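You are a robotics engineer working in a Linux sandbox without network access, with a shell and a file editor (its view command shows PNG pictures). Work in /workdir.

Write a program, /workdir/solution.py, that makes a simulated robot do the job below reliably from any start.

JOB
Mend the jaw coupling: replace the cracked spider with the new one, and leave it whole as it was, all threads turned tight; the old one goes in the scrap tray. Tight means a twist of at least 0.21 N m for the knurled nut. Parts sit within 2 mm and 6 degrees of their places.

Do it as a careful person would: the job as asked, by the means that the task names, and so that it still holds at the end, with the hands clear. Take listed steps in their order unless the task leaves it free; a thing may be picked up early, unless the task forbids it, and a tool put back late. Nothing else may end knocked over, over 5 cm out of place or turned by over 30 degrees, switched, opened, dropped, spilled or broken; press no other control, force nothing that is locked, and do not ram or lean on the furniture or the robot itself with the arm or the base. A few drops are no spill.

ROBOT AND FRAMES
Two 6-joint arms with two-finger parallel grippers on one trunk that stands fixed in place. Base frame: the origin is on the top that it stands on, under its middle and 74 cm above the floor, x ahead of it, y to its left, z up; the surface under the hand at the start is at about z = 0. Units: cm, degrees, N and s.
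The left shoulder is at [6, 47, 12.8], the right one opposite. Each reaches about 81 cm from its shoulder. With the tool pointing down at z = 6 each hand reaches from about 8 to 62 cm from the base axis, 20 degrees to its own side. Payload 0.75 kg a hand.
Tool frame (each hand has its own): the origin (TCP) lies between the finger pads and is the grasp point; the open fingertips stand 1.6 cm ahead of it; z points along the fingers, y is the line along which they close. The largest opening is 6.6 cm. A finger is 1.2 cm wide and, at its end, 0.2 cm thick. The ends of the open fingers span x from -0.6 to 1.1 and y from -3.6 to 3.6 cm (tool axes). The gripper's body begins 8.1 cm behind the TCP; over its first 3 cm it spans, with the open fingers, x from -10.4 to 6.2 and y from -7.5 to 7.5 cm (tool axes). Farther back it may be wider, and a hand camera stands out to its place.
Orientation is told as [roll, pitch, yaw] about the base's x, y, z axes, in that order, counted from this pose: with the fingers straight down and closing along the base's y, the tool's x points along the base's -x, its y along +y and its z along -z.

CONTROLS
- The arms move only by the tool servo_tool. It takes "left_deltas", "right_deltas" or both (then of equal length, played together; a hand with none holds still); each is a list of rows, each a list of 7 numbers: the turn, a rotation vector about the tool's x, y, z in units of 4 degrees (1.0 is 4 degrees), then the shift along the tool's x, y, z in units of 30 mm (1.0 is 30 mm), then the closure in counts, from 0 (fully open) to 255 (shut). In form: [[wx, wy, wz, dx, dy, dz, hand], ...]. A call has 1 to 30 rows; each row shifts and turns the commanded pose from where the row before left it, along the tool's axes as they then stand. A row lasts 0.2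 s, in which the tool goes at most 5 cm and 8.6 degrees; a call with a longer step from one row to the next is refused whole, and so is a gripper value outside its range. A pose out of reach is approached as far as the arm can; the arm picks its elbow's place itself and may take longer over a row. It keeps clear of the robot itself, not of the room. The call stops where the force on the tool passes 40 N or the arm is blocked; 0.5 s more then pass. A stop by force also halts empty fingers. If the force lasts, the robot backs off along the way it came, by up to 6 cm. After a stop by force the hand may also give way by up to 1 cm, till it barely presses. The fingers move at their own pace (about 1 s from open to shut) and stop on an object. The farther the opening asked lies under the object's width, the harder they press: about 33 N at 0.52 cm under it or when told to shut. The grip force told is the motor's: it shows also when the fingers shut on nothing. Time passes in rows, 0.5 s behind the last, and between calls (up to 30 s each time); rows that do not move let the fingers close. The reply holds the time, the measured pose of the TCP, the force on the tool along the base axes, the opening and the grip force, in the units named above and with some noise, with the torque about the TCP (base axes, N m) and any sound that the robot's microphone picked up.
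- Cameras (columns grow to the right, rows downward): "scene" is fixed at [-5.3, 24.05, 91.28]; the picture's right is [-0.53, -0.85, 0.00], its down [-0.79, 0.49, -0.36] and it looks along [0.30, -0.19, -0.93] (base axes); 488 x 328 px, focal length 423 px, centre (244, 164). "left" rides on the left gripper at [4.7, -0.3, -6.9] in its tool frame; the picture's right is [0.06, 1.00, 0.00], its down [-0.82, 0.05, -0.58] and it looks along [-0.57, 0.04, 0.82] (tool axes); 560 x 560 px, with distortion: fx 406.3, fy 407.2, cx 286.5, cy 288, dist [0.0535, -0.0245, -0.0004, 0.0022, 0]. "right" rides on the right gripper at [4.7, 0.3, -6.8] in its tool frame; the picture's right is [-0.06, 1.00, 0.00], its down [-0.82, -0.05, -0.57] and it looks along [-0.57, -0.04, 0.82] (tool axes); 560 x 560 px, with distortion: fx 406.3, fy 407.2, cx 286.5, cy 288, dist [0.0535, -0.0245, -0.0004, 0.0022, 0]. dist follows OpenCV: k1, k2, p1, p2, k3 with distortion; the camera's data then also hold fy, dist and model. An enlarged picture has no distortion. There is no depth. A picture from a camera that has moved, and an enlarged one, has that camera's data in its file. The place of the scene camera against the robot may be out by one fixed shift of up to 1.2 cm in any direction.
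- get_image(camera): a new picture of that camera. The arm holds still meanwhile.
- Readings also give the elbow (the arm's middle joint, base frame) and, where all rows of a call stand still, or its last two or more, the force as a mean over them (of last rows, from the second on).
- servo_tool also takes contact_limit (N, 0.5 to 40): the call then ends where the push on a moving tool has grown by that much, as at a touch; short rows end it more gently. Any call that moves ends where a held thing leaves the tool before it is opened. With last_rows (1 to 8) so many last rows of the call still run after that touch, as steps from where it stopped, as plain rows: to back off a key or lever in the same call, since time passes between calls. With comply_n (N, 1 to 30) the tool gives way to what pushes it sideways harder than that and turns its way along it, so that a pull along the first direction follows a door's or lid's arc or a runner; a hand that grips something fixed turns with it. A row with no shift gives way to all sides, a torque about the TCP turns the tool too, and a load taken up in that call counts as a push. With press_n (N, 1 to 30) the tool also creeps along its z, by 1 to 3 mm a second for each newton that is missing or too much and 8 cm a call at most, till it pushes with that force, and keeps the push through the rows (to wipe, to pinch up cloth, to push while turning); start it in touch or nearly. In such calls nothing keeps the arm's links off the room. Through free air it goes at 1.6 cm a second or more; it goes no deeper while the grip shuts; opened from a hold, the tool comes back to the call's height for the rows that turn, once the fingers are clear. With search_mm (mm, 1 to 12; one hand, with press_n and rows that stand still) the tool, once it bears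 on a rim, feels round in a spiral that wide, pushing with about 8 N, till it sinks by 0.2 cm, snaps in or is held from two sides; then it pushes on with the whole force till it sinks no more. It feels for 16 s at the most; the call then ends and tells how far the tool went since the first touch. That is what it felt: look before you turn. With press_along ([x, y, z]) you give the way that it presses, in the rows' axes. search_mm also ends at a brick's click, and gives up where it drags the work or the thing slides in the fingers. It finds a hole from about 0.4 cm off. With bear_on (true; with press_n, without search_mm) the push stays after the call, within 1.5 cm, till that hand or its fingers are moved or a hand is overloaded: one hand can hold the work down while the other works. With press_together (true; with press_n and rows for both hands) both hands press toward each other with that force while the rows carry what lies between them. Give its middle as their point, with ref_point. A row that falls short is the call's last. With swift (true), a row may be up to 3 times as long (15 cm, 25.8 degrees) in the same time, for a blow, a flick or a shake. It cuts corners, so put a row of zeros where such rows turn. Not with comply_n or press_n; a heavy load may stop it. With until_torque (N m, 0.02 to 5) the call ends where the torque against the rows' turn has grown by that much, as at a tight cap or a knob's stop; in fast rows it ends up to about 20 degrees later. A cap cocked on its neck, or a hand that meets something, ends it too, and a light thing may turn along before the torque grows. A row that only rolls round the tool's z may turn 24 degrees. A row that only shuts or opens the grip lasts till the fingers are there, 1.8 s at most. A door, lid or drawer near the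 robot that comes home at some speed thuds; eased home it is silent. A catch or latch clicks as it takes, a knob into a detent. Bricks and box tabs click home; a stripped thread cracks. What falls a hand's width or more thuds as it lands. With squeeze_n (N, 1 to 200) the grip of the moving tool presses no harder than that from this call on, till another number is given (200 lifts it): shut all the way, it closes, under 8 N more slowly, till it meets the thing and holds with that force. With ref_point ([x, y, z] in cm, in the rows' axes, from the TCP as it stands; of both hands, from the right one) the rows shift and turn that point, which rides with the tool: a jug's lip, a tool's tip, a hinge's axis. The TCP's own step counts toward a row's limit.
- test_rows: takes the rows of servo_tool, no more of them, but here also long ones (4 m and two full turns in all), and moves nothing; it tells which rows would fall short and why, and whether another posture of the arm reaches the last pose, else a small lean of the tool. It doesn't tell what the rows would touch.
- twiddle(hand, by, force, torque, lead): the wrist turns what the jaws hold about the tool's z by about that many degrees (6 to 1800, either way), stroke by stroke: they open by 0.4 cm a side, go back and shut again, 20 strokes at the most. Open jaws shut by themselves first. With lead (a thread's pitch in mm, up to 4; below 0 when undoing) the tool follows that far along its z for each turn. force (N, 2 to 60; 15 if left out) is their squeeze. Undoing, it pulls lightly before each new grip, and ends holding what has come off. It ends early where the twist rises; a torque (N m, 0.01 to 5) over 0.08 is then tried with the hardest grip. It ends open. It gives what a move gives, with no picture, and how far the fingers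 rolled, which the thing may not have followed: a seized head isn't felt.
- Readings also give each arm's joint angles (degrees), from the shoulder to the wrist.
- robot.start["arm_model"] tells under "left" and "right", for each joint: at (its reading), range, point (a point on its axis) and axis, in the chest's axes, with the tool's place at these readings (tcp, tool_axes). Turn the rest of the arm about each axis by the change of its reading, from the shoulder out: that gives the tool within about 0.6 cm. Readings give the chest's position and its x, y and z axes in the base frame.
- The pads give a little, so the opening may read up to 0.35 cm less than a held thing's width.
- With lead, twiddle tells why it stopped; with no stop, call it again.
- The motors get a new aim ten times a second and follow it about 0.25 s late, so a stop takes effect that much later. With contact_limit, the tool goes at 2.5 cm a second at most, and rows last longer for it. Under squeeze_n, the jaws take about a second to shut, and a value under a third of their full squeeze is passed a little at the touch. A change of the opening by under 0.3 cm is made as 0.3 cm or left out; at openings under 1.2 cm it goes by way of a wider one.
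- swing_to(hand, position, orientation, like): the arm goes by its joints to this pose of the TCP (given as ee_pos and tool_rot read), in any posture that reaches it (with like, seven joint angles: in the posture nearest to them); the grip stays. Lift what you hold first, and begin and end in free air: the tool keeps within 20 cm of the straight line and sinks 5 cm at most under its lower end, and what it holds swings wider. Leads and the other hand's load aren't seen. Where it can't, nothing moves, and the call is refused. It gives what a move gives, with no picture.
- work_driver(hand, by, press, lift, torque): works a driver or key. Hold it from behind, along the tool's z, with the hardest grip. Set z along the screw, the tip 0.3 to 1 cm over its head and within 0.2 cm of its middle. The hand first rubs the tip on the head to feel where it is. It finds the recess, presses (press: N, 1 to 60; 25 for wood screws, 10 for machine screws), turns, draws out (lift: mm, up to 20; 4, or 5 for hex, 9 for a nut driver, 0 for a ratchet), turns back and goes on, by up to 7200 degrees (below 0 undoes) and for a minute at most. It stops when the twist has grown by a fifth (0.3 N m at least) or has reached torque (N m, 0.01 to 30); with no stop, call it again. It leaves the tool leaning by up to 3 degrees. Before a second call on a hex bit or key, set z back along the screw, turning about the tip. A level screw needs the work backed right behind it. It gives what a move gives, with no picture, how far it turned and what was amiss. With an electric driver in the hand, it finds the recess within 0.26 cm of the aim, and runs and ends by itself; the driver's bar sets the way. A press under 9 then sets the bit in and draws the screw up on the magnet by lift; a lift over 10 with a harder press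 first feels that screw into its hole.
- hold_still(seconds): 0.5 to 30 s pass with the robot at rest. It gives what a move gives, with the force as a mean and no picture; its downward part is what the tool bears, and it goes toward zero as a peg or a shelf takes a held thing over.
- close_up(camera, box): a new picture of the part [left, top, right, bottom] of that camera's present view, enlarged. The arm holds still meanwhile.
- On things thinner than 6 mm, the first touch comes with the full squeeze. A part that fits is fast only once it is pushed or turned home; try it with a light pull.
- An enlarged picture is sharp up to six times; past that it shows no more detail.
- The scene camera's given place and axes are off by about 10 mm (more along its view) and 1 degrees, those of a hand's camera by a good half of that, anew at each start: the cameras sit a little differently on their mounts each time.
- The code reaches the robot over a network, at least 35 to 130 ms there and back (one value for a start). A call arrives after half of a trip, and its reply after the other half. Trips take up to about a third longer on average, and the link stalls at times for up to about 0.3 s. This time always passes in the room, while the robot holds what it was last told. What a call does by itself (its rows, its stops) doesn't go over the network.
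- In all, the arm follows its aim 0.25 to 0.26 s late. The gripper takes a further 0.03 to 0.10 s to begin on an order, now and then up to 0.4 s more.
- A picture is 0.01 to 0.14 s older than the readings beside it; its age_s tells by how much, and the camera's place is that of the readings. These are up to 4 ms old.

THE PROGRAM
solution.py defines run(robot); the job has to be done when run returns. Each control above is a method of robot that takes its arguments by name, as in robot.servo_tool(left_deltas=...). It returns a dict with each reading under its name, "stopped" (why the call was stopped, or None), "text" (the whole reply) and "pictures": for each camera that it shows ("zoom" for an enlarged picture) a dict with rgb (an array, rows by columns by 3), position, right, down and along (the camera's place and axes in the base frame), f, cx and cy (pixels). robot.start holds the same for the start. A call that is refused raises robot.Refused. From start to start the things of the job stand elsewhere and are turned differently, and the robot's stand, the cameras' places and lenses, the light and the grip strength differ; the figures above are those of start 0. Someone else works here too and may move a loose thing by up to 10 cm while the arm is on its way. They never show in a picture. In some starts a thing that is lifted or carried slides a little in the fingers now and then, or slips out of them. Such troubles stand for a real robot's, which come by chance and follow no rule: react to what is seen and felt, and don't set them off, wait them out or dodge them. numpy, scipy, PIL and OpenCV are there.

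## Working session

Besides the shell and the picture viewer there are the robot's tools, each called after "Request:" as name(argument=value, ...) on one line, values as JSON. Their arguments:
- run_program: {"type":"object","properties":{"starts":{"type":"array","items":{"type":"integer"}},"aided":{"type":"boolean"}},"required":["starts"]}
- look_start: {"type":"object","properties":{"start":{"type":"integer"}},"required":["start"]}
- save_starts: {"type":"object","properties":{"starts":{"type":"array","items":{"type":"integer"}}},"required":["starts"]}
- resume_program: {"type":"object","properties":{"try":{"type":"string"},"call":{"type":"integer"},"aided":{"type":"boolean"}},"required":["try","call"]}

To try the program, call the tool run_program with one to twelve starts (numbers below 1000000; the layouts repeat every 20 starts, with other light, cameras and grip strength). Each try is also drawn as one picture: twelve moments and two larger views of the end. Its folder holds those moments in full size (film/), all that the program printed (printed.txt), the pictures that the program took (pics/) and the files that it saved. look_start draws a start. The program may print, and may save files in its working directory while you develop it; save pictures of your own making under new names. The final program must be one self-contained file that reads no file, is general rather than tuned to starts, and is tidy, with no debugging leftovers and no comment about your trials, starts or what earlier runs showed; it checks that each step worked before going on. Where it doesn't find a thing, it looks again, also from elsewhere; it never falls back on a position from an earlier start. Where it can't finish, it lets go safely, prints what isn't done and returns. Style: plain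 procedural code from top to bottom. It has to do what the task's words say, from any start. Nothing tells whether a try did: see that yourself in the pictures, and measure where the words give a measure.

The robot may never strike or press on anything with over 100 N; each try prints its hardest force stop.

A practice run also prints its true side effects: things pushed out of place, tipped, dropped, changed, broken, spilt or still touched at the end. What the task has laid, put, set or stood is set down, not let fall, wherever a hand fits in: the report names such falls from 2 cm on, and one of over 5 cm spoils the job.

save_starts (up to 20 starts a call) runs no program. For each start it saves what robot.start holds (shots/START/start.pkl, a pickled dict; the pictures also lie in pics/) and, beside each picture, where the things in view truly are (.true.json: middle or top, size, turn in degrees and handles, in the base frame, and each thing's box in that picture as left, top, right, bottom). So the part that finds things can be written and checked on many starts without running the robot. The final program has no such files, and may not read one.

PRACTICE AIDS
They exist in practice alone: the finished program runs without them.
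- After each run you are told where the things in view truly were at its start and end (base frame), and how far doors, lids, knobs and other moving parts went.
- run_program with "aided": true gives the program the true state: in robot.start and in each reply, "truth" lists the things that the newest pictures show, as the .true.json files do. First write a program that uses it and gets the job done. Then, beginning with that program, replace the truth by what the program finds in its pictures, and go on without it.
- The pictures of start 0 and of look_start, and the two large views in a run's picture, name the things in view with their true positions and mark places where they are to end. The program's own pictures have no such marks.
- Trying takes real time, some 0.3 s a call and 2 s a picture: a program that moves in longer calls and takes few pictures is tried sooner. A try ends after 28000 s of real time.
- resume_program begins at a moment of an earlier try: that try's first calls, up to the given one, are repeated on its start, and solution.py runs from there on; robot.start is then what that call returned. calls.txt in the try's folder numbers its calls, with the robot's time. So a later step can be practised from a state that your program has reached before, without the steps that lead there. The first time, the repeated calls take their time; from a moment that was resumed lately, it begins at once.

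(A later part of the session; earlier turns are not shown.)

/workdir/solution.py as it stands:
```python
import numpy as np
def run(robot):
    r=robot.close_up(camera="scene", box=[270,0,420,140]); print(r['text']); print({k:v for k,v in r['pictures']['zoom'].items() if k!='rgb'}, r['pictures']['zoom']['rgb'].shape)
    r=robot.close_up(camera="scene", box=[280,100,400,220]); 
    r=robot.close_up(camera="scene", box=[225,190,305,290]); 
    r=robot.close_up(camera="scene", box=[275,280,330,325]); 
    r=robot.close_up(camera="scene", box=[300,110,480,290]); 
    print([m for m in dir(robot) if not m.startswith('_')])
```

Request:
run_program(starts=[8])

```text
start 8: the program ran to its end; ended at 1 s after 5 calls; force stops 0; side effects: none; picture: runs/003_start8/film.png
truly, at the start (base frame, cm): new spider middle [34.7, -14.5, 0.8], turned -58.0 degrees; upper coupling hub middle [34.0, 0.0, 9.4], turned -90.0 degrees; knurled nut middle [34.0, 0.0, 11.7], turned -90.0 degrees; cracked spider middle [34.0, 0.0, 8.2], turned -90.0 degrees; scrap top [35.4, 27.8, 0.4], turned -88.0 degrees; scrap tray middle [35.4, 27.8, 1.5], turned -88.0 degrees; leaflet middle [62.5, 11.2, 13.3], turned -87.0 degrees
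truly, at the end (base frame, cm): new spider middle [34.7, -14.5, 0.8], turned -58.0 degrees; upper coupling hub middle [34.0, 0.0, 9.4], turned -90.0 degrees; knurled nut middle [34.0, 0.0, 11.7], turned -90.0 degrees; cracked spider middle [34.0, 0.0, 8.2], turned -90.0 degrees; scrap top [35.4, 27.8, 0.4], turned -88.0 degrees; scrap tray middle [35.4, 27.8, 1.5], turned -88.0 degrees; leaflet middle [62.5, 11.2, 13.3], turned -87.0 degrees
2.34 times; it has an f, cx and cy of its own
{'position': array([ 15.94, -64.08,  40.12]), 'right': array([ 0.976 , -0.2178,  0.    ]), 'down': array([-0.067 , -0.3002, -0.9515]), 'along': array([ 0.2072,  0.9287, -0.3075]), 'f': 882.9, 'cx': 7.4, 'cy': 384.2, 'age_s': 0.05} (328, 488, 3)
['Refused', 'start']
```

```bash
cd /workdir; ls -R runs/003_start8; cat runs/003_start8/calls.txt; python3 -c "
from PIL import Image
import glob
fs=sorted(glob.glob('runs/003_start8/pics/*zoom*.png'))
print(fs)
W=Image.new('RGB',(488*3,328*2))
for i,f in enumerate(fs): W.paste(Image.open(f),((i%3)*488,(i//3)*328))
W.save('pics/t.png')
"
```

```text
runs/003_start8:
calls.txt
film
film.png
pics
printed.txt
solution.py

runs/003_start8/film:
00_0s.png
01_0s.png
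02_0s.png
03_0s.png
04_0s.png
05_0s.png
06_1s.png
07_1s.png
08_1s.png
09_1s.png
10_1s.png
11_1s.png

runs/003_start8/pics:
000_left.json
000_left.png
000_right.json
000_right.png
000_scene.json
000_scene.png
001_zoom.json
001_zoom.png
002_zoom.json
002_zoom.png
003_zoom.json
003_zoom.png
004_zoom.json
004_zoom.png
005_zoom.json
005_zoom.png
1 0.1 s close_up
2 0.2 s close_up
3 0.3 s close_up
4 0.5 s close_up
5 0.5 s close_up
['runs/003_start8/pics/001_zoom.png', 'runs/003_start8/pics/002_zoom.png', 'runs/003_start8/pics/003_zoom.png', 'runs/003_start8/pics/004_zoom.png', 'runs/003_start8/pics/005_zoom.png']
```

View /workdir/pics/t.png

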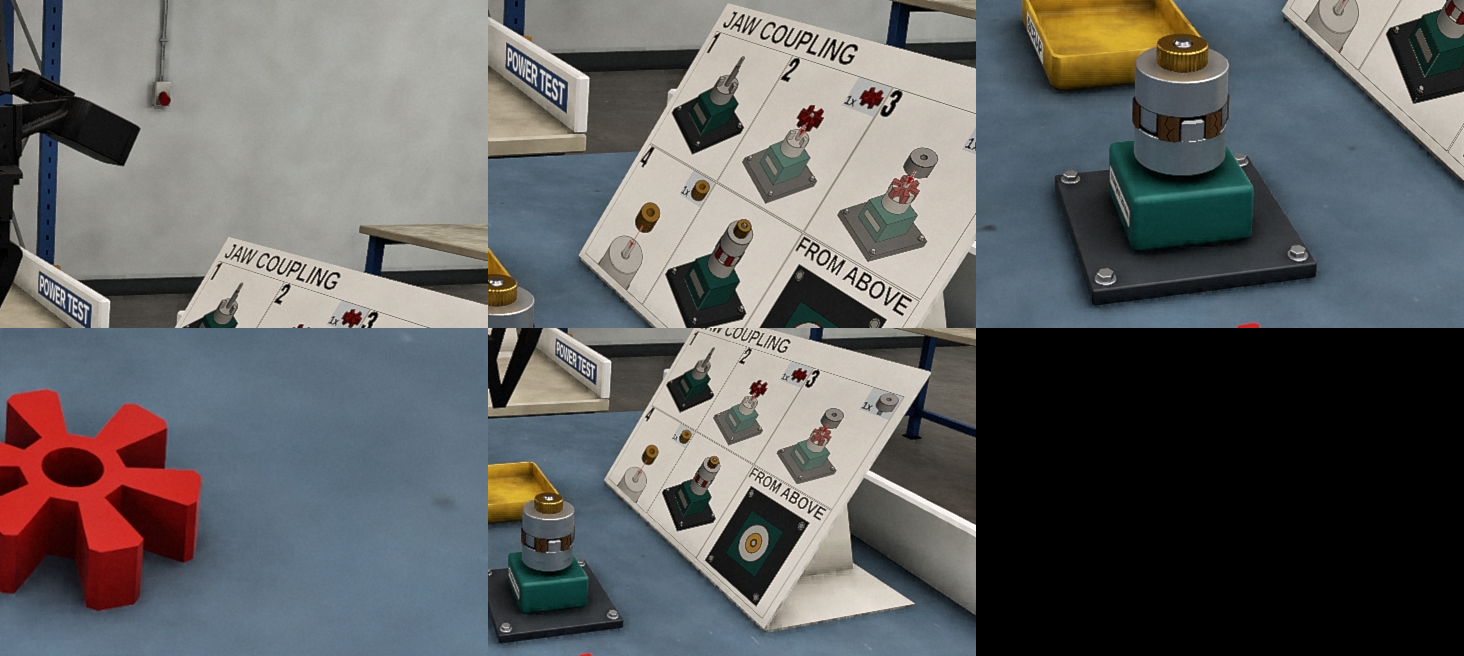

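```bash
mkdir -p /workdir/dev; cd /workdir; cat > dev/base0.py <<'EOF'
import numpy as np, pickle, os
from scipy.spatial.transform import Rotation as Rot
R0=np.diag([-1.,1,-1])
def rot_of(rpy): return Rot.from_euler('xyz',rpy,degrees=True).as_matrix()@R0
def rpy_of(R): return Rot.from_matrix(R@R0.T).as_euler('xyz',degrees=True)
def pose(r,h): return np.array(r[h+'_ee_pos'],float),rot_of(r[h+'_tool_rot'])
def rows_between(p,R,p1,R1,g,step=2.0,turn=6.0,nmin=1):
    rv=Rot.from_matrix(R.T@R1).as_rotvec()
    n=int(max(nmin,np.ceil(np.linalg.norm(p1-p)/step),np.ceil(np.degrees(np.linalg.norm(rv))/turn)))
    rows=[];Rc=R.copy();dR=Rot.from_rotvec(rv/n).as_matrix()
    for i in range(n):
        d=Rc.T@(p1-p)/n
        rows.append([*(np.degrees(rv)/n/4),*(d/3),g]);Rc=Rc@dR
    return [[float(x) for x in r] for r in rows]
def show(r,h,tag=''):
    print(tag,r['time'],r[h+'_ee_pos'],r[h+'_tool_rot'],'F',r[h+'_ft_force'],'T',r[h+'_torque'],'op',r[h+'_opening'],r[h+'_finger_force'],r['stopped'],list(r.get('pictures',{})))
EOF
cat dev/base0.py > solution.py; cat >> solution.py <<'EOF'
def run(robot):
    print(os.getcwd())
    r=robot.start;h='right'
    T={t['name']:t for t in r['truth']} if isinstance(r['truth'],list) else r['truth']
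    print(T)
    c=np.array([29,5,0.])
    p,R=pose(r,'left')
    r=robot.servo_tool(left_deltas=rows_between(p,R,np.array([28,42,28.]),R,0))
    print(r['text']);print(r.keys())
    p,R=pose(r,h)
    tgt=c+[0,0,20]
    r=robot.servo_tool(right_deltas=rows_between(p,R,tgt,R0,0));show(r,h,'mv')
    for k in range(3):
        r=robot.servo_tool(right_deltas=[[0,0,0,0,0,0,0]]);show(r,h,'zero')
    for k in range(4):
        p,R=pose(r,h)
        r=robot.servo_tool(right_deltas=rows_between(p,R,tgt,R0,0));show(r,h,'corr')
    r=robot.get_image(camera=h);print(r.keys(), r['text'])
    r=robot.servo_tool(right_deltas=[[0,0,0,0,0,0,0]]);show(r,h,'zero')
    for ax in range(3):
        for s in (1,1,1,1,1,1,-1,-1,-1,-1,-1,-1):
            row=[0]*7;row[3+ax]=s*0.1/3
            r=robot.servo_tool(right_deltas=[row]);show(r,h,f'step{ax} {s}')
    p,R=pose(r,h)
    tgt=c+[0,0,15]
    r=robot.servo_tool(right_deltas=rows_between(p,R,tgt,R0,0));show(r,h,'mv')
    r=robot.get_image(camera=h)
    r=robot.close_up(camera=h,box=[140,20,420,300])
EOF
```

```text
(no output)
```

Request:
run_program(starts=[0], aided=true)

```text
start 0: the program ran to its end; ended at 42 s after 50 calls; force stops 0; side effects: none; picture: runs/004_start0/film.png
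truly, at the start (base frame, cm): new spider middle [21.5, -6.6, 0.8], turned 156.0 degrees; upper coupling hub middle [29.0, 5.0, 9.4], turned -90.0 degrees; knurled nut middle [29.0, 5.0, 11.7], turned -90.0 degrees; cracked spider middle [29.0, 5.0, 8.2], turned -90.0 degrees; scrap top [25.7, 23.2, 0.4], turned -53.0 degrees; scrap tray middle [25.7, 23.2, 1.5], turned -53.0 degrees; leaflet middle [53.0, 9.4, 13.3], turned -103.0 degrees
truly, at the end (base frame, cm): new spider middle [21.5, -6.6, 0.8], turned 156.0 degrees; upper coupling hub middle [29.0, 5.0, 9.4], turned -90.0 degrees; knurled nut middle [29.0, 5.0, 11.7], turned -90.0 degrees; cracked spider middle [29.0, 5.0, 8.2], turned -90.0 degrees; scrap top [25.7, 23.2, 0.4], turned -53.0 degrees; leaflet middle [53.0, 9.4, 13.3], turned -103.0 degrees; scrap tray middle [25.7, 23.2, 1.5], turned -53.0 degrees
T [0.02, 0.01, -0.05] op 6.6 0.1 None []
step1 1 23.6 [28.3, 0.75, 22.56] [-0.2, -0.2, 0.2] F [0.0, -0.1, 1.1] T [-0.04, -0.01, -0.02] op 6.6 0.0 None []
step1 1 24.5 [28.3, 0.75, 22.55] [-0.3, -0.1, 0.2] F [0.3, -0.5, -0.3] T [0.01, 0.0, -0.01] op 6.6 0.1 None []
step1 1 25.3 [28.3, 0.75, 22.54] [-0.3, -0.1, 0.2] F [-0.6, -0.2, -0.2] T [0.02, 0.06, 0.0] op 6.6 0.2 None []
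step1 -1 26.1 [28.3, 0.75, 22.53] [-0.3, -0.1, 0.2] F [-0.1, 0.2, 0.6] T [-0.08, 0.05, -0.01] op 6.6 0.0 None []
step1 -1 26.9 [28.33, 0.84, 22.52] [-0.2, -0.2, 0.2] F [-0.6, 0.6, 1.6] T [-0.04, 0.01, 0.01] op 6.6 0.1 None []
step1 -1 27.7 [28.34, 0.84, 22.51] [-0.2, -0.2, 0.2] F [-0.1, 0.0, 0.8] T [0.0, 0.01, -0.02] op 6.6 0.0 None []
step1 -1 28.6 [28.28, 0.71, 22.54] [-0.3, -0.1, 0.2] F [0.6, 0.5, 0.4] T [-0.02, 0.05, -0.02] op 6.6 0.0 None []
step1 -1 29.4 [28.34, 0.8, 21.43] [-1.4, 0.4, 0.2] F [1.5, 5.3, 0.4] T [0.0, -0.02, -0.04] op 6.6 0.1 None []
step1 -1 30.2 [28.29, 0.72, 21.47] [-1.4, 0.4, 0.3] F [2.8, 5.5, 2.0] T [-0.02, 0.02, -0.04] op 6.6 0.0 None []
step2 1 31.0 [28.31, 0.75, 21.31] [-1.4, 0.4, 0.3] F [2.6, 5.2, 2.0] T [-0.02, 0.01, -0.02] op 6.6 0.0 None []
step2 1 31.8 [28.29, 0.67, 21.21] [-1.4, 0.4, 0.3] F [2.3, 6.3, 1.0] T [-0.04, 0.02, -0.05] op 6.6 0.0 None []
step2 1 32.7 [28.3, 0.7, 21.12] [-1.3, 0.4, 0.3] F [2.9, 5.4, 1.7] T [-0.02, 0.03, -0.03] op 6.6 0.1 None []
step2 1 33.6 [28.24, 0.63, 21.0] [-1.4, 0.4, 0.3] F [2.8, 5.8, 1.7] T [-0.02, 0.03, 0.01] op 6.6 0.1 None []
step2 1 34.4 [28.28, 0.63, 20.94] [-1.4, 0.4, 0.3] F [1.9, 5.5, 1.3] T [-0.03, 0.02, -0.03] op 6.6 0.1 None []
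step2 1 35.3 [28.27, 0.58, 20.93] [-1.5, 0.4, 0.3] F [0.8, 2.2, -1.2] T [-0.03, -0.02, -0.04] op 6.6 0.0 None []
step2 -1 36.1 [28.26, 0.54, 20.97] [-1.5, 0.4, 0.3] F [0.5, 0.9, -1.1] T [0.04, -0.01, -0.05] op 6.6 0.0 None []
step2 -1 36.9 [28.26, 0.53, 20.99] [-1.5, 0.4, 0.3] F [0.2, 1.3, -1.1] T [0.05, -0.01, -0.01] op 6.6 0.2 None []
step2 -1 37.7 [28.2, 0.46, 22.17] [-0.5, 0.0, 0.3] F [-3.1, -3.7, -1.4] T [0.02, 0.0, -0.03] op 6.6 0.0 None []
step2 -1 38.5 [28.21, 0.46, 22.17] [-0.5, 0.0, 0.3] F [-0.1, -1.4, -1.6] T [-0.03, -0.02, -0.05] op 6.6 0.1 None []
step2 -1 39.4 [28.21, 0.41, 22.33] [-0.5, 0.0, 0.2] F [-2.6, -4.7, -2.6] T [0.04, 0.0, -0.02] op 6.6 0.2 None []
step2 -1 40.2 [28.23, 0.43, 22.38] [-0.6, 0.0, 0.2] F [-1.2, -3.3, -1.9] T [0.03, -0.03, -0.07] op 6.6 0.1 None []
mv 41.8 [29.25, 3.69, 16.45] [0.1, 0.0, 0.1] F [-1.4, -2.5, 0.1] T [0.03, 0.01, 0.05] op 6.6 0.2 None []
```

```bash
cd /workdir; cut -c1-900 runs/004_start0/printed.txt | head -70; ls runs/004_start0/pics
```

```text
/workdir/runs/004_start0
{'new spider': {'name': 'new spider', 'centre': [21.5, -6.6, 0.8], 'size': [5.3, 5.6, 1.5], 'yaw': 156.0, 'tilt': 0, 'foot_top_z': [0.0, 1.5]}, 'upper coupling hub': {'name': 'upper coupling hub', 'centre': [29.0, 5.0, 9.4], 'size': [5.3, 5.3, 3.4], 'yaw': -90.0, 'tilt': 0, 'foot_top_z': [7.6, 11.1]}, 'knurled nut': {'name': 'knurled nut', 'centre': [29.0, 5.0, 11.7], 'size': [2.9, 2.9, 1.2], 'yaw': -90.0, 'tilt': 0, 'foot_top_z': [11.1, 12.3]}, 'cracked spider': {'name': 'cracked spider', 'centre': [29.0, 5.0, 8.2], 'size': [5.3, 5.6, 1.5], 'yaw': -90.0, 'tilt': 0, 'foot_top_z': [7.4, 8.9]}, 'scrap': {'name': 'scrap', 'top': [25.7, 23.2, 0.4], 'size': [14.4, 11.4], 'yaw': -53.0}, 'scrap tray': {'name': 'scrap tray', 'centre': [25.7, 23.2, 1.5], 'size':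 [15.0, 12.0, 3.0], 'yaw': -53.0, 'tilt': 0, 'foot_top_z': [0.0, 3.0]}, 'leaflet': {'name': 'leaflet', 'centre': [53.0, 9.4, 13.3], 'size
time: 2.4
left_ee_pos: [28.15, 41.79, 28.18]
left_tool_rot: [0.3, 0.7, -0.1]
left_ft_force: [2.3, -0.4, 1.0]
left_torque: [0.0, 0.02, 0.02]
left_opening: 6.6
left_finger_force: 0.0
left_joint angles: [13.3, -23.4, 0.0, 103.0, -0.1, 101.3, 13.2]
left_elbow: [-0.29, 48.51, 42.72]
right_ee_pos: [28.23, -5.58, 27.62]
right_tool_rot: [-1.0, 0.5, 0.5]
right_ft_force: [1.2, 1.3, -0.1]
right_torque: [-0.03, 0.05, 0.03]
right_opening: 6.6
right_finger_force: 0.2
right_joint angles: [61.7, 28.7, 0.0, 39.2, 0.1, 113.3, 61.2]
right_elbow: [15.29, -29.69, 36.28]
left joints allow a turn about the tool's z of: [180.0, -160.0]
chest position: [-0.01, 0.01, 12.8]
chest axes: [[1.0, 0.0, 0.0], [0.0, 1.0, 0.0], [0.0, 0.0, 1.0]]
dict_keys(['stopped', 'text', 'time', 'left_ee_pos', 'left_tool_rot', 'left_ft_force', 'left_torque', 'left_opening', 'left_finger_force', 'left_joint angles', 'left_elbow', 'right_ee_pos', 'right_tool_rot', 'right_ft_force', 'right_torque', 'right_opening', 'right_finger_force', 'right_joint angles', 'right_elbow', "left joints allow a turn about the tool's z of", 'chest position', 'chest axes', 'truth', 'pictures'])
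mv 3.8 [28.65, -0.58, 24.16] [-0.5, 0.2, 0.4] F [0.2, 0.5, 0.4] T [0.0, 0.01, 0.01] op 6.6 0.0 None []
zero 4.6 [28.66, -0.53, 24.21] [-0.3, 0.1, 0.4] F [0.0, -0.4, -0.2] T [-0.03, 0.03, 0.05] op 6.6 0.1 None []
zero 5.4 [28.65, -0.53, 24.2] [-0.4, 0.1, 0.4] F [-0.1, 1.1, 0.7] T [-0.04, 0.03, 0.05] op 6.6 0.0 None []
zero 6.2 [28.65, -0.53, 24.18] [-0.4, 0.1, 0.4] F [0.1, -1.0, 0.7] T [-0.02, 0.07, 0.04] op 6.6 0.1 None []
corr 7.0 [28.79, -0.15, 23.68] [-0.1, -0.1, 0.3] F [-0.3, -0.8, 0.3] T [-0.06, 0.02, 0.06] op 6.6 0.2 None []
corr 7.8 [28.78, 0.03, 23.42] [-0.2, -0.1, 0.3] F [0.2, -0.2, 1.2] T [0.01, 0.01, 0.08] op 6.6 0.0 None []
corr 8.6 [28.76, 0.2, 23.08] [-0.3, -0.1, 0.3] F [-0.1, -0.7, 1.3] T [-0.05, 0.0, 0.04] op 6.6 0.0 None []
corr 9.4 [28.66, 0.46, 22.81] [-0.2, -0.1, 0.3] F [0.9, -1.0, -0.1] T [-0.01, 0.02, 0.06] op 6.6 0.0 None []
dict_keys(['stopped', 'text', 'taken', 'truth', 'pictures']) taken
zero 10.3 [28.65, 0.48, 22.71] [-0.3, -0.1, 0.3] F [0.4, -0.4, 0.6] T [0.02, 0.06, 0.04] op 6.6 0.1 None []
step0 1 11.1 [28.62, 0.53, 22.7] [-0.2, -0.1, 0.3] F [-1.6, -0.6, 0.6] T [-0.01, 0.04, 0.06] op 6.6 0.1 None []
step0 1 12.0 [28.58, 0.56, 22.41] [-0.6, 0.0, 0.3] F [0.5, 0.5, 0.9] T [0.01, 0.05, 0.04] op 6.6 0.0 None []
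step0 1 12.8 [28.55, 0.7, 21.45] [-1.4, 0.4, 0.2] F [0.7, 3.5, 0.7] T [0.01, 0.03, 0.05] op 6.6 0.1 None []
step0 1 13.9 [28.43, 0.71, 21.54] [-1.4, 0.4, 0.3] F [2.1, 4.0, 0.7] T [-0.04, 0.05, 0.04] op 6.6 0.0 None []
step0 1 14.7 [28.43, 0.72, 21.5] [-1.4, 0.4, 0.3] F [2.4, 4.2, 0.9] T [-0.06, 0.02, 0.06] op 6.6 0.0 None []
step0 1 15.5 [28.23, 0.66, 21.52] [-1.5, 0.5, 0.2] F [0.3, 0.2, -0.6] T [0.02, 0.01, 0.04] op 6.6 0.0 None []
step0 -1 16.3 [28.18, 0.56, 22.35] [-0.7, 0.1, 0.2] F [-0.9, -3.2, -1.8] T [0.06, -0.01, 0.01] op 6.6 0.0 None []
step0 -1 17.1 [28.18, 0.56, 22.65] [-0.5, 0.0, 0.3] F [-2.1, -4.5, -0.6] T [0.02, 0.01, -0.01] op 6.6 0.0 None []
step0 -1 17.9 [28.2, 0.63, 22.63] [-0.5, 0.0, 0.3] F [-1.1, -2.0, -0.6] T [0.03, 0.0, 0.01] op 6.6 0.1 None []
step0 -1 18.7 [28.2, 0.64, 22.62] [-0.5, 0.0, 0.3] F [-1.4, -2.7, -0.6] T [0.04, 0.0, 0.01] op 6.6 0.0 None []
step0 -1 19.5 [28.2, 0.64, 22.62] [-0.5, 0.0, 0.3] F [-0.9, -1.4, -0.4] T [0.02, -0.01, -0.01] op 6.6 0.0 None []
step0 -1 20.3 [28.26, 0.7, 22.59] [-0.4, -0.1, 0.3] F [-1.1, -2.3, 0.9] T [0.02, -0.01, -0.05] op 6.6 0.0 None []
step1 1 21.1 [28.27, 0.7, 22.59] [-0.4, -0.1, 0.2] F [-0.9, -1.1, -0.5] T [0.01, 0.0, -0.01] op 6.6 0.1 None []
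step1 1 21.9 [28.27, 0.73, 22.53] [-0.4, 0.0, 0.2] F [0.0, -1.4, 0.4] T [-0.01, 0.03, 0.0] op 6.6 0.1 None []
step1 1 22.8 [28.28, 0.74, 22.53] [-0.4, -0.1, 0.2] F [-0.8, -1.3, 0.5] T [0.02, 0.01, -0.05] op 6.6 0.1 None []
step1 1 23.6 [28.3, 0.75, 22.56] [-0.2, -0.2, 0.2] F [0.0, -0.1, 1.1] T [-0.04, -0.01, -0.02] op 6.6 0.0 None []
step1 1 24.5 [28.3, 0.75, 22.55] [-0.3, -0.1, 0.2] F [0.3, -0.5, -0.3] T [0.01, 0.0, -0.01] op 6.6 0.1 None []
step1 1 25.3 [28.3, 0.75, 22.54] [-0.3, -0.1, 0.2] F [-0.6, -0.2, -0.2] T [0.02, 0.06, 0.0] op 6.6 0.2 None []
step1 -1 26.1 [28.3, 0.75, 22.53] [-0.3, -0.1, 0.2] F [-0.1, 0.2, 0.6] T [-0.08, 0.05, -0.01] op 6.6 0.0 None []
step1 -1 26.9 [28.33, 0.84, 22.52] [-0.2, -0.2, 0.2] F [-0.6, 0.6, 1.6] T [-0.04, 0.01, 0.01] op 6.6 0.1 None []
step1 -1 27.7 [28.34, 0.84, 22.51] [-0.2, -0.2, 0.2] F [-0.1, 0.0, 0.8] T [0.0, 0.01, -0.02] op 6.6 0.0 None []
step1 -1 28.6 [28.28, 0.71, 22.54] [-0.3, -0.1, 0.2] F [0.6, 0.5, 0.4] T [-0.02, 0.05, -0.02] op 6.6 0.0 None []
step1 -1 29.4 [28.34, 0.8, 21.43] [-1.4, 0.4, 0.2] F [1.5, 5.3, 0.4] T [0.0, -0.02, -0.04] op 6.6 0.1 None []
step1 -1 30.2 [28.29, 0.72, 21.47] [-1.4, 0.4, 0.3] F [2.8, 5.5, 2.0] T [-0.02, 0.02, -0.04] op 6.6 0.0 None []
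step2 1 31.0 [28.31, 0.75, 21.31] [-1.4, 0.4, 0.3] F [2.6, 5.2, 2.0] T [-0.02, 0.01, -0.02] op 6.6 0.0 None []
step2 1 31.8 [28.29, 0.67, 21.21] [-1.4, 0.4, 0.3] F [2.3, 6.3, 1.0] T [-0.04, 0.02, -0.05] op 6.6 0.0 None []
step2 1 32.7 [28.3, 0.7, 21.12] [-1.3, 0.4, 0.3] F [2.9, 5.4, 1.7] T [-0.02, 0.03, -0.03] op 6.6 0.1 None []
step2 1 33.6 [28.24, 0.63, 21.0] [-1.4, 0.4, 0.3] F [2.8, 5.8, 1.7] T [-0.02, 0.03, 0.01] op 6.6 0.1 None []
step2 1 34.4 [28.28, 0.63, 20.94] [-1.4, 0.4, 0.3] F [1.9, 5.5, 1.3] T [-0.03, 0.02, -0.03] op 6.6 0.1 None []
step2 1 35.3 [28.27, 0.58, 20.93] [-1.5, 0.4, 0.3] F [0.8, 2.2, -1.2] T [-0.03, -0.02, -0.04] op 6.6 0.0 None []
step2 -1 36.1 [28.26, 0.54, 20.97] [-1.5, 0.4, 0.3] F [0.5, 0.9, -1.1] T [0.04, -0.01, -0.05] op 6.6 0.0 None []
step2 -1 36.9 [28.26, 0.53, 20.99] [-1.5, 0.4, 0.3] F [0.2, 1.3, -1.1] T [0.05, -0.01, -0.01] op 6.6 0.2 None []
step2 -1 37.7 [28.2, 0.46, 22.17] [-0.5, 0.0, 0.3] F [-3.1, -3.7, -1.4] T [0.02, 0.0, -0.03] op 6.6 0.0 None []
step2 -1 38.5 [28.21, 0.46, 22.17] [-0.5, 0.0, 0.3] F [-0.1, -1.4, -1.6] T [-0.03, -0.02, -0.05] op 6.6 0.1 None []
step2 -1 39.4 [28.21, 0.41, 22.33] [-0.5, 0.0, 0.2] F [-2.6, -4.7, -2.6] T [0.04, 0.0, -0.02] op 6.6 0.2 None []
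step2 -1 40.2 [28.23, 0.43, 22.38] [-0.6, 0.0, 0.2] F [-1.2, -3.3, -1.9] T [0.03, -0.03, -0.07] op 6.6 0.1 None []
mv 41.8 [29.25, 3.69, 16.45] [0.1, 0.0, 0.1] F [-1.4, -2.5, 0.1] T [0.03, 0.01, 0.05] op 6.6 0.2 None []
000_left.json
000_left.png
000_right.json
000_right.png
000_scene.json
000_scene.png
011_right.json
011_right.png
056_right.json
056_right.png
057_zoom.json
057_zoom.png
```

View /workdir/runs/004_start0/film.png

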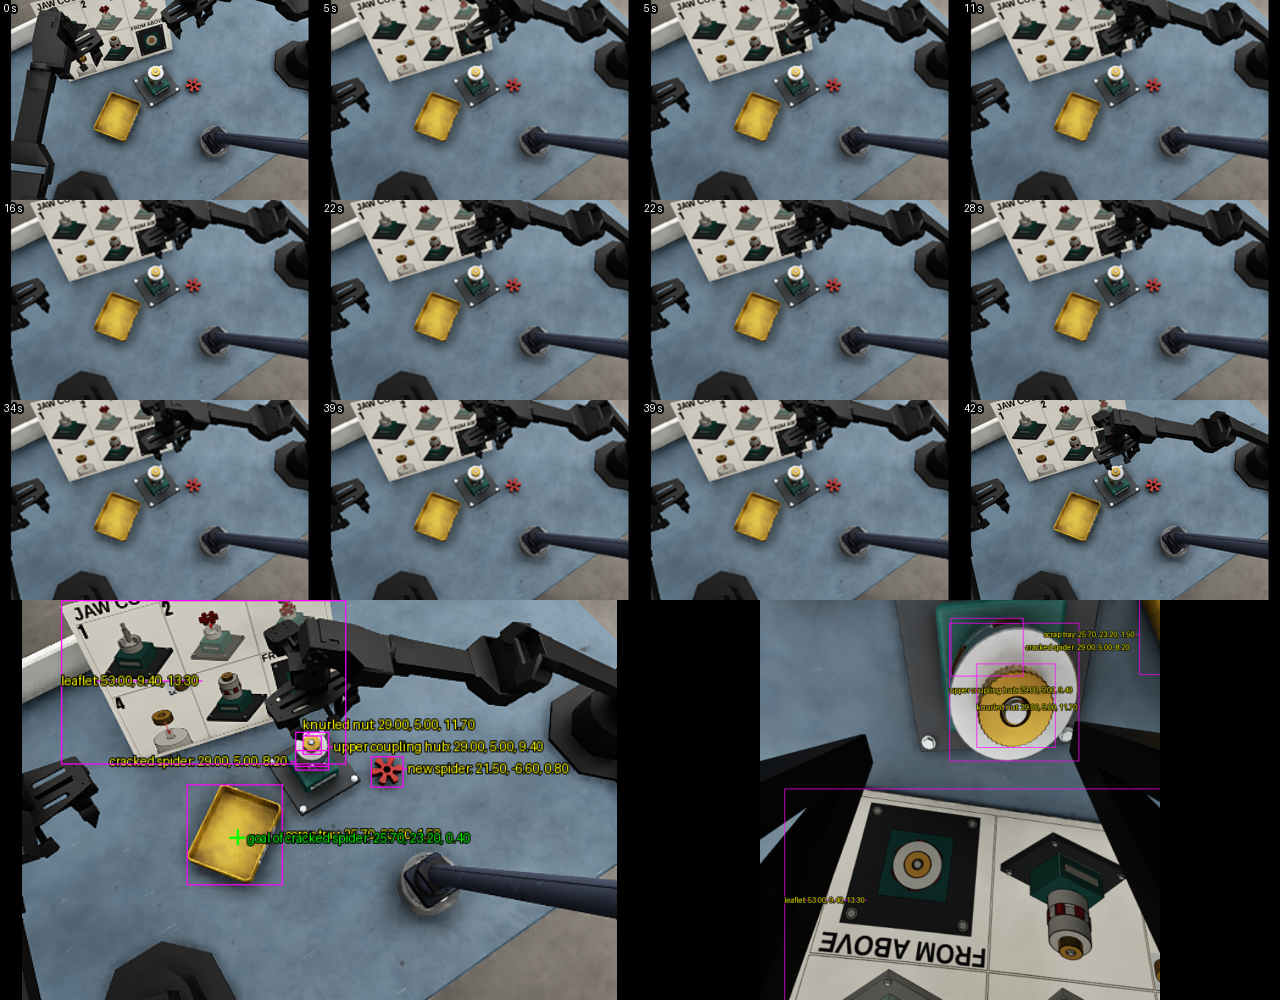

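```bash
cd /workdir; cat > dev/mont.py <<'EOF'
import sys
from PIL import Image, ImageDraw
def mont(fs,out='/workdir/pics/t.png',cols=3,size=None):
    ims=[Image.open(f).convert('RGB') for f in fs]
    if size: ims=[im.resize((size,int(size*im.size[1]/im.size[0])),Image.LANCZOS) for im in ims]
    w=max(i.size[0] for i in ims);h=max(i.size[1] for i in ims)
    cols=min(cols,len(ims))
    W=Image.new('RGB',(w*cols,h*((len(ims)+cols-1)//cols)))
    for k,(im,f) in enumerate(zip(ims,fs)):
        W.paste(im,((k%cols)*w,(k//cols)*h));ImageDraw.Draw(W).text(((k%cols)*w+3,(k//cols)*h+3),f.split('/')[-1],fill=(255,0,255))
    W.save(out)
if __name__=='__main__':
    cols=int(sys.argv[1]);size=int(sys.argv[2]) or None
    mont(sys.argv[3:],cols=cols,size=size)
EOF
python3 dev/mont.py 2 0 runs/004_start0/pics/056_right.png runs/004_start0/pics/057_zoom.png; cat runs/004_start0/pics/057_zoom.json
```

```text
{"position": [24.52, 3.98, 23.31], "right": [0.0593, 0.9982, 0.0023], "down": [0.8158, -0.0498, 0.5761], "along": [0.5752, -0.0322, -0.8174], "f": 817.3, "cx": 293.3, "cy": 531.8, "age_s": 0.029}
```

View /workdir/pics/t.png

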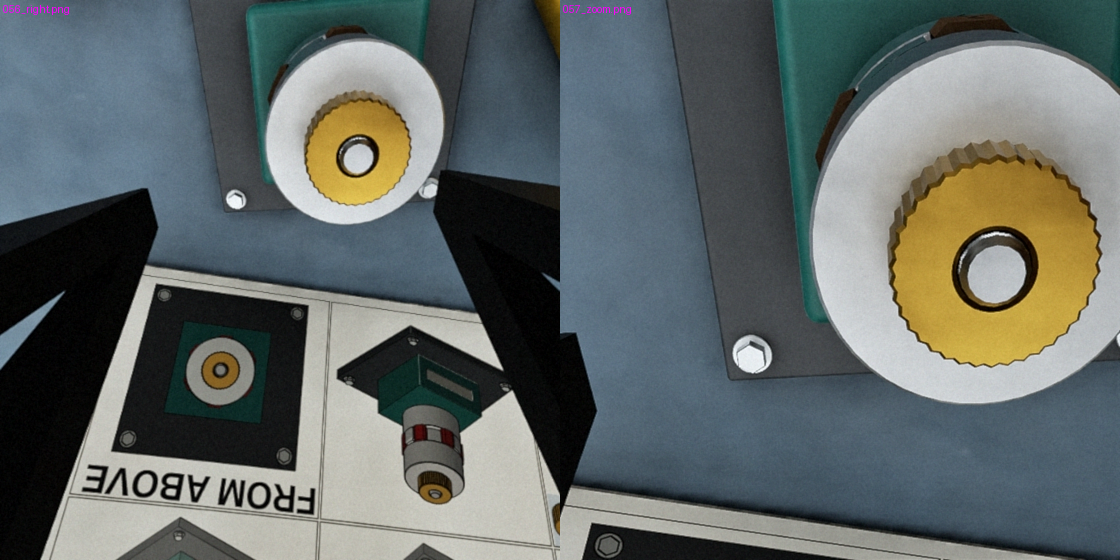

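```bash
cd /workdir; cat dev/base0.py > solution.py; cat >> solution.py <<'EOF'
LOG=[]
def run(robot):
    r=robot.start;h='right'
    cp,cR=pose(r,h)
    def go(p1,R1=R0,tag='',g=0,extra=0,**kw):
        nonlocal cp,cR
        rows=rows_between(cp,cR,np.array(p1,float),R1,g,**kw)+[[0,0,0,0,0,0,g]]*extra
        r=robot.servo_tool(right_deltas=rows)
        cp,cR=np.array(p1,float),R1
        p,R=pose(r,h)
        print(tag,r['time'],'cmd',np.round(cp,2),'err',np.round(p-cp,2),np.round(np.degrees(Rot.from_matrix(R@cR.T).as_rotvec()),1),'F',r[h+'_ft_force'],r[h+'_joint angles'],[l for l in r['text'].split('\n') if ':' not in l or 'short' in l or 'reach' in l])
        return r
    c=np.array([29,-10,0.])
    go(c+[0,0,22],tag='mv')
    go(c+[0,0,22],tag='hold',extra=5)
    go(c+[0,0,16],tag='mv')
    go(c+[0,0,16],tag='hold',extra=5)
    for ax in range(3):
        e=np.eye(3)[ax]
        for s in (1,1,1,1,-1,-1,-1,-1,-1,-1,1,1):
            go(cp+e*0.15*s,tag=f'ax{ax} {s:2d}')
    for d in ([0,0,3],[0,0,-3],[3,0,0],[-3,0,0],[-3,0,0],[3,0,0],[0,3,0],[0,-3,0],[0,-3,0],[0,3,0]):
        go(cp+d,tag=f'big{d}')
    for d in ([0,0,3],[0,0,-3],[3,0,0],[-3,0,0],[-3,0,0],[3,0,0],[0,3,0],[0,-3,0],[0,-3,0],[0,3,0]):
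        go(cp+d,tag=f'slow{d}',step=0.3)
EOF
```

```text
(no output)
```

Request:
run_program(starts=[6])

```text
start 6: the program ran to its end; ended at 72 s after 60 calls; force stops 0; side effects: none; picture: runs/005_start6/film.png
truly, at the start (base frame, cm): new spider middle [15.5, -22.0, 0.8], turned 64.0 degrees; upper coupling hub middle [29.0, -10.0, 9.4], turned -90.0 degrees; knurled nut middle [29.0, -10.0, 11.7], turned -90.0 degrees; cracked spider middle [29.0, -10.0, 8.2], turned -90.0 degrees; scrap top [27.8, 8.1, 0.4], turned -68.0 degrees; leaflet middle [55.4, -2.2, 13.3], turned -105.0 degrees; scrap tray middle [27.8, 8.1, 1.5], turned -68.0 degrees
truly, at the end (base frame, cm): new spider middle [15.5, -22.0, 0.8], turned 64.0 degrees; upper coupling hub middle [29.0, -10.0, 9.4], turned -90.0 degrees; knurled nut middle [29.0, -10.0, 11.7], turned -90.0 degrees; cracked spider middle [29.0, -10.0, 8.2], turned -90.0 degrees; scrap top [27.8, 8.1, 0.4], turned -68.0 degrees; scrap tray middle [27.8, 8.1, 1.5], turned -68.0 degrees; leaflet middle [55.4, -2.2, 13.3], turned -105.0 degrees
 0.0, 77.8, -0.2, 83.6, 55.3] []
big[-3, 0, 0] 40.3 cmd [ 29. -10.  16.] err [ 0.16  0.12 -0.69] [-0.9  0.2  0.1] F [2.3, 2.4, 0.9] [58.1, 16.8, 0.0, 81.8, -0.2, 82.3, 58.0] []
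big[-3, 0, 0] 41.3 cmd [ 26. -10.  16.] err [ 0.3   0.01 -0.59] [-0.8  0.1  0.1] F [2.3, 3.3, 1.1] [61.4, 13.8, 0.0, 86.1, -0.2, 80.9, 61.3] []
big[3, 0, 0] 42.3 cmd [ 29. -10.  16.] err [-0.07 -0.03 -0.16] [-0.3 -0.1 -0.2] F [-1.8, -2.4, -1.2] [58.3, 15.7, 0.0, 82.5, -0.2, 82.0, 58.4] []
big[0, 3, 0] 43.3 cmd [29. -7. 16.] err [-0.01 -0.17 -0.17] [-0.3 -0.1  0.1] F [-2.8, -3.2, -0.7] [60.1, 20.8, 0.0, 74.8, -0.2, 84.6, 60.0] []
big[0, -3, 0] 44.3 cmd [ 29. -10.  16.] err [ 0.    0.36 -0.58] [-0.9  0.2 -0.2] F [1.1, 2.8, -0.6] [58.5, 17.1, 0.0, 81.3, -0.2, 82.6, 58.6] []
big[0, -3, 0] 45.3 cmd [ 29. -13.  16.] err [ 0.05  0.17 -0.43] [-0.7  0.2 -0.1] F [2.2, 2.5, 0.1] [56.1, 11.8, 0.0, 88.6, -0.2, 80.4, 56.2] []
big[0, 3, 0] 46.3 cmd [ 29. -10.  16.] err [ 0.15 -0.57  0.06] [-0.3 -0.1 -0. ] F [-1.5, -3.2, -1.1] [57.7, 15.0, 0.0, 83.0, -0.2, 82.2, 57.6] []
slow[0, 0, 3] 48.9 cmd [ 29. -10.  19.] err [ 0.21 -0.19 -0.16] [-0.5  0.  -0.1] F [-1.6, -1.6, -1.6] [57.9, 15.3, 0.0, 77.2, -0.2, 87.8, 57.9] []
slow[0, 0, -3] 51.5 cmd [ 29. -10.  16.] err [0.23 0.07 0.43] [ 0.2 -0.4  0. ] F [0.8, -0.3, 2.6] [58.0, 15.7, 0.0, 81.4, -0.2, 82.5, 58.0] []
slow[3, 0, 0] 54.1 cmd [ 32. -10.  16.] err [-0.17  0.06 -0.11] [-0.3 -0.1 -0.1] F [-2.2, -3.0, -1.6] [55.2, 19.0, 0.0, 77.4, -0.2, 83.8, 55.3] []
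slow[-3, 0, 0] 56.8 cmd [ 29. -10.  16.] err [ 0.23  0.16 -0.58] [-0.9  0.3  0. ] F [2.2, 2.5, 0.8] [58.1, 17.0, 0.0, 81.4, -0.2, 82.5, 58.1] []
slow[-3, 0, 0] 59.4 cmd [ 26. -10.  16.] err [ 0.39  0.   -0.53] [-0.8  0.1 -0.1] F [2.5, 3.4, 0.4] [61.3, 13.8, 0.0, 85.9, -0.2, 81.1, 61.3] []
slow[3, 0, 0] 62.0 cmd [ 29. -10.  16.] err [-0.31  0.07 -0.04] [-0.3 -0.1 -0. ] F [-1.0, -2.4, -0.7] [58.7, 15.7, 0.0, 82.3, -0.2, 82.2, 58.7] []
slow[0, 3, 0] 64.6 cmd [29. -7. 16.] err [ 0.15 -0.3  -0.11] [-0.3 -0.1 -0. ] F [-1.6, -2.6, -1.0] [59.9, 20.8, 0.0, 74.7, -0.2, 84.8, 59.9] []
slow[0, -3, 0] 67.2 cmd [ 29. -10.  16.] err [-0.14  0.24 -0.55] [-0.9  0.2  0. ] F [2.1, 4.5, 0.8] [58.6, 16.7, 0.0, 81.7, -0.2, 82.5, 58.6] []
slow[0, -3, 0] 69.8 cmd [ 29. -13.  16.] err [-0.1   0.28 -0.56] [-0.7  0.2  0. ] F [0.8, 2.5, 0.0] [56.4, 11.8, 0.0, 88.8, -0.2, 80.1, 56.4] []
slow[0, 3, 0] 72.4 cmd [ 29. -10.  16.] err [ 0.1  -0.21 -0.03] [-0.3 -0.1 -0. ] F [-2.0, -2.3, -1.0] [58.0, 15.6, 0.0, 82.4, -0.2, 82.2, 58.0] []
```

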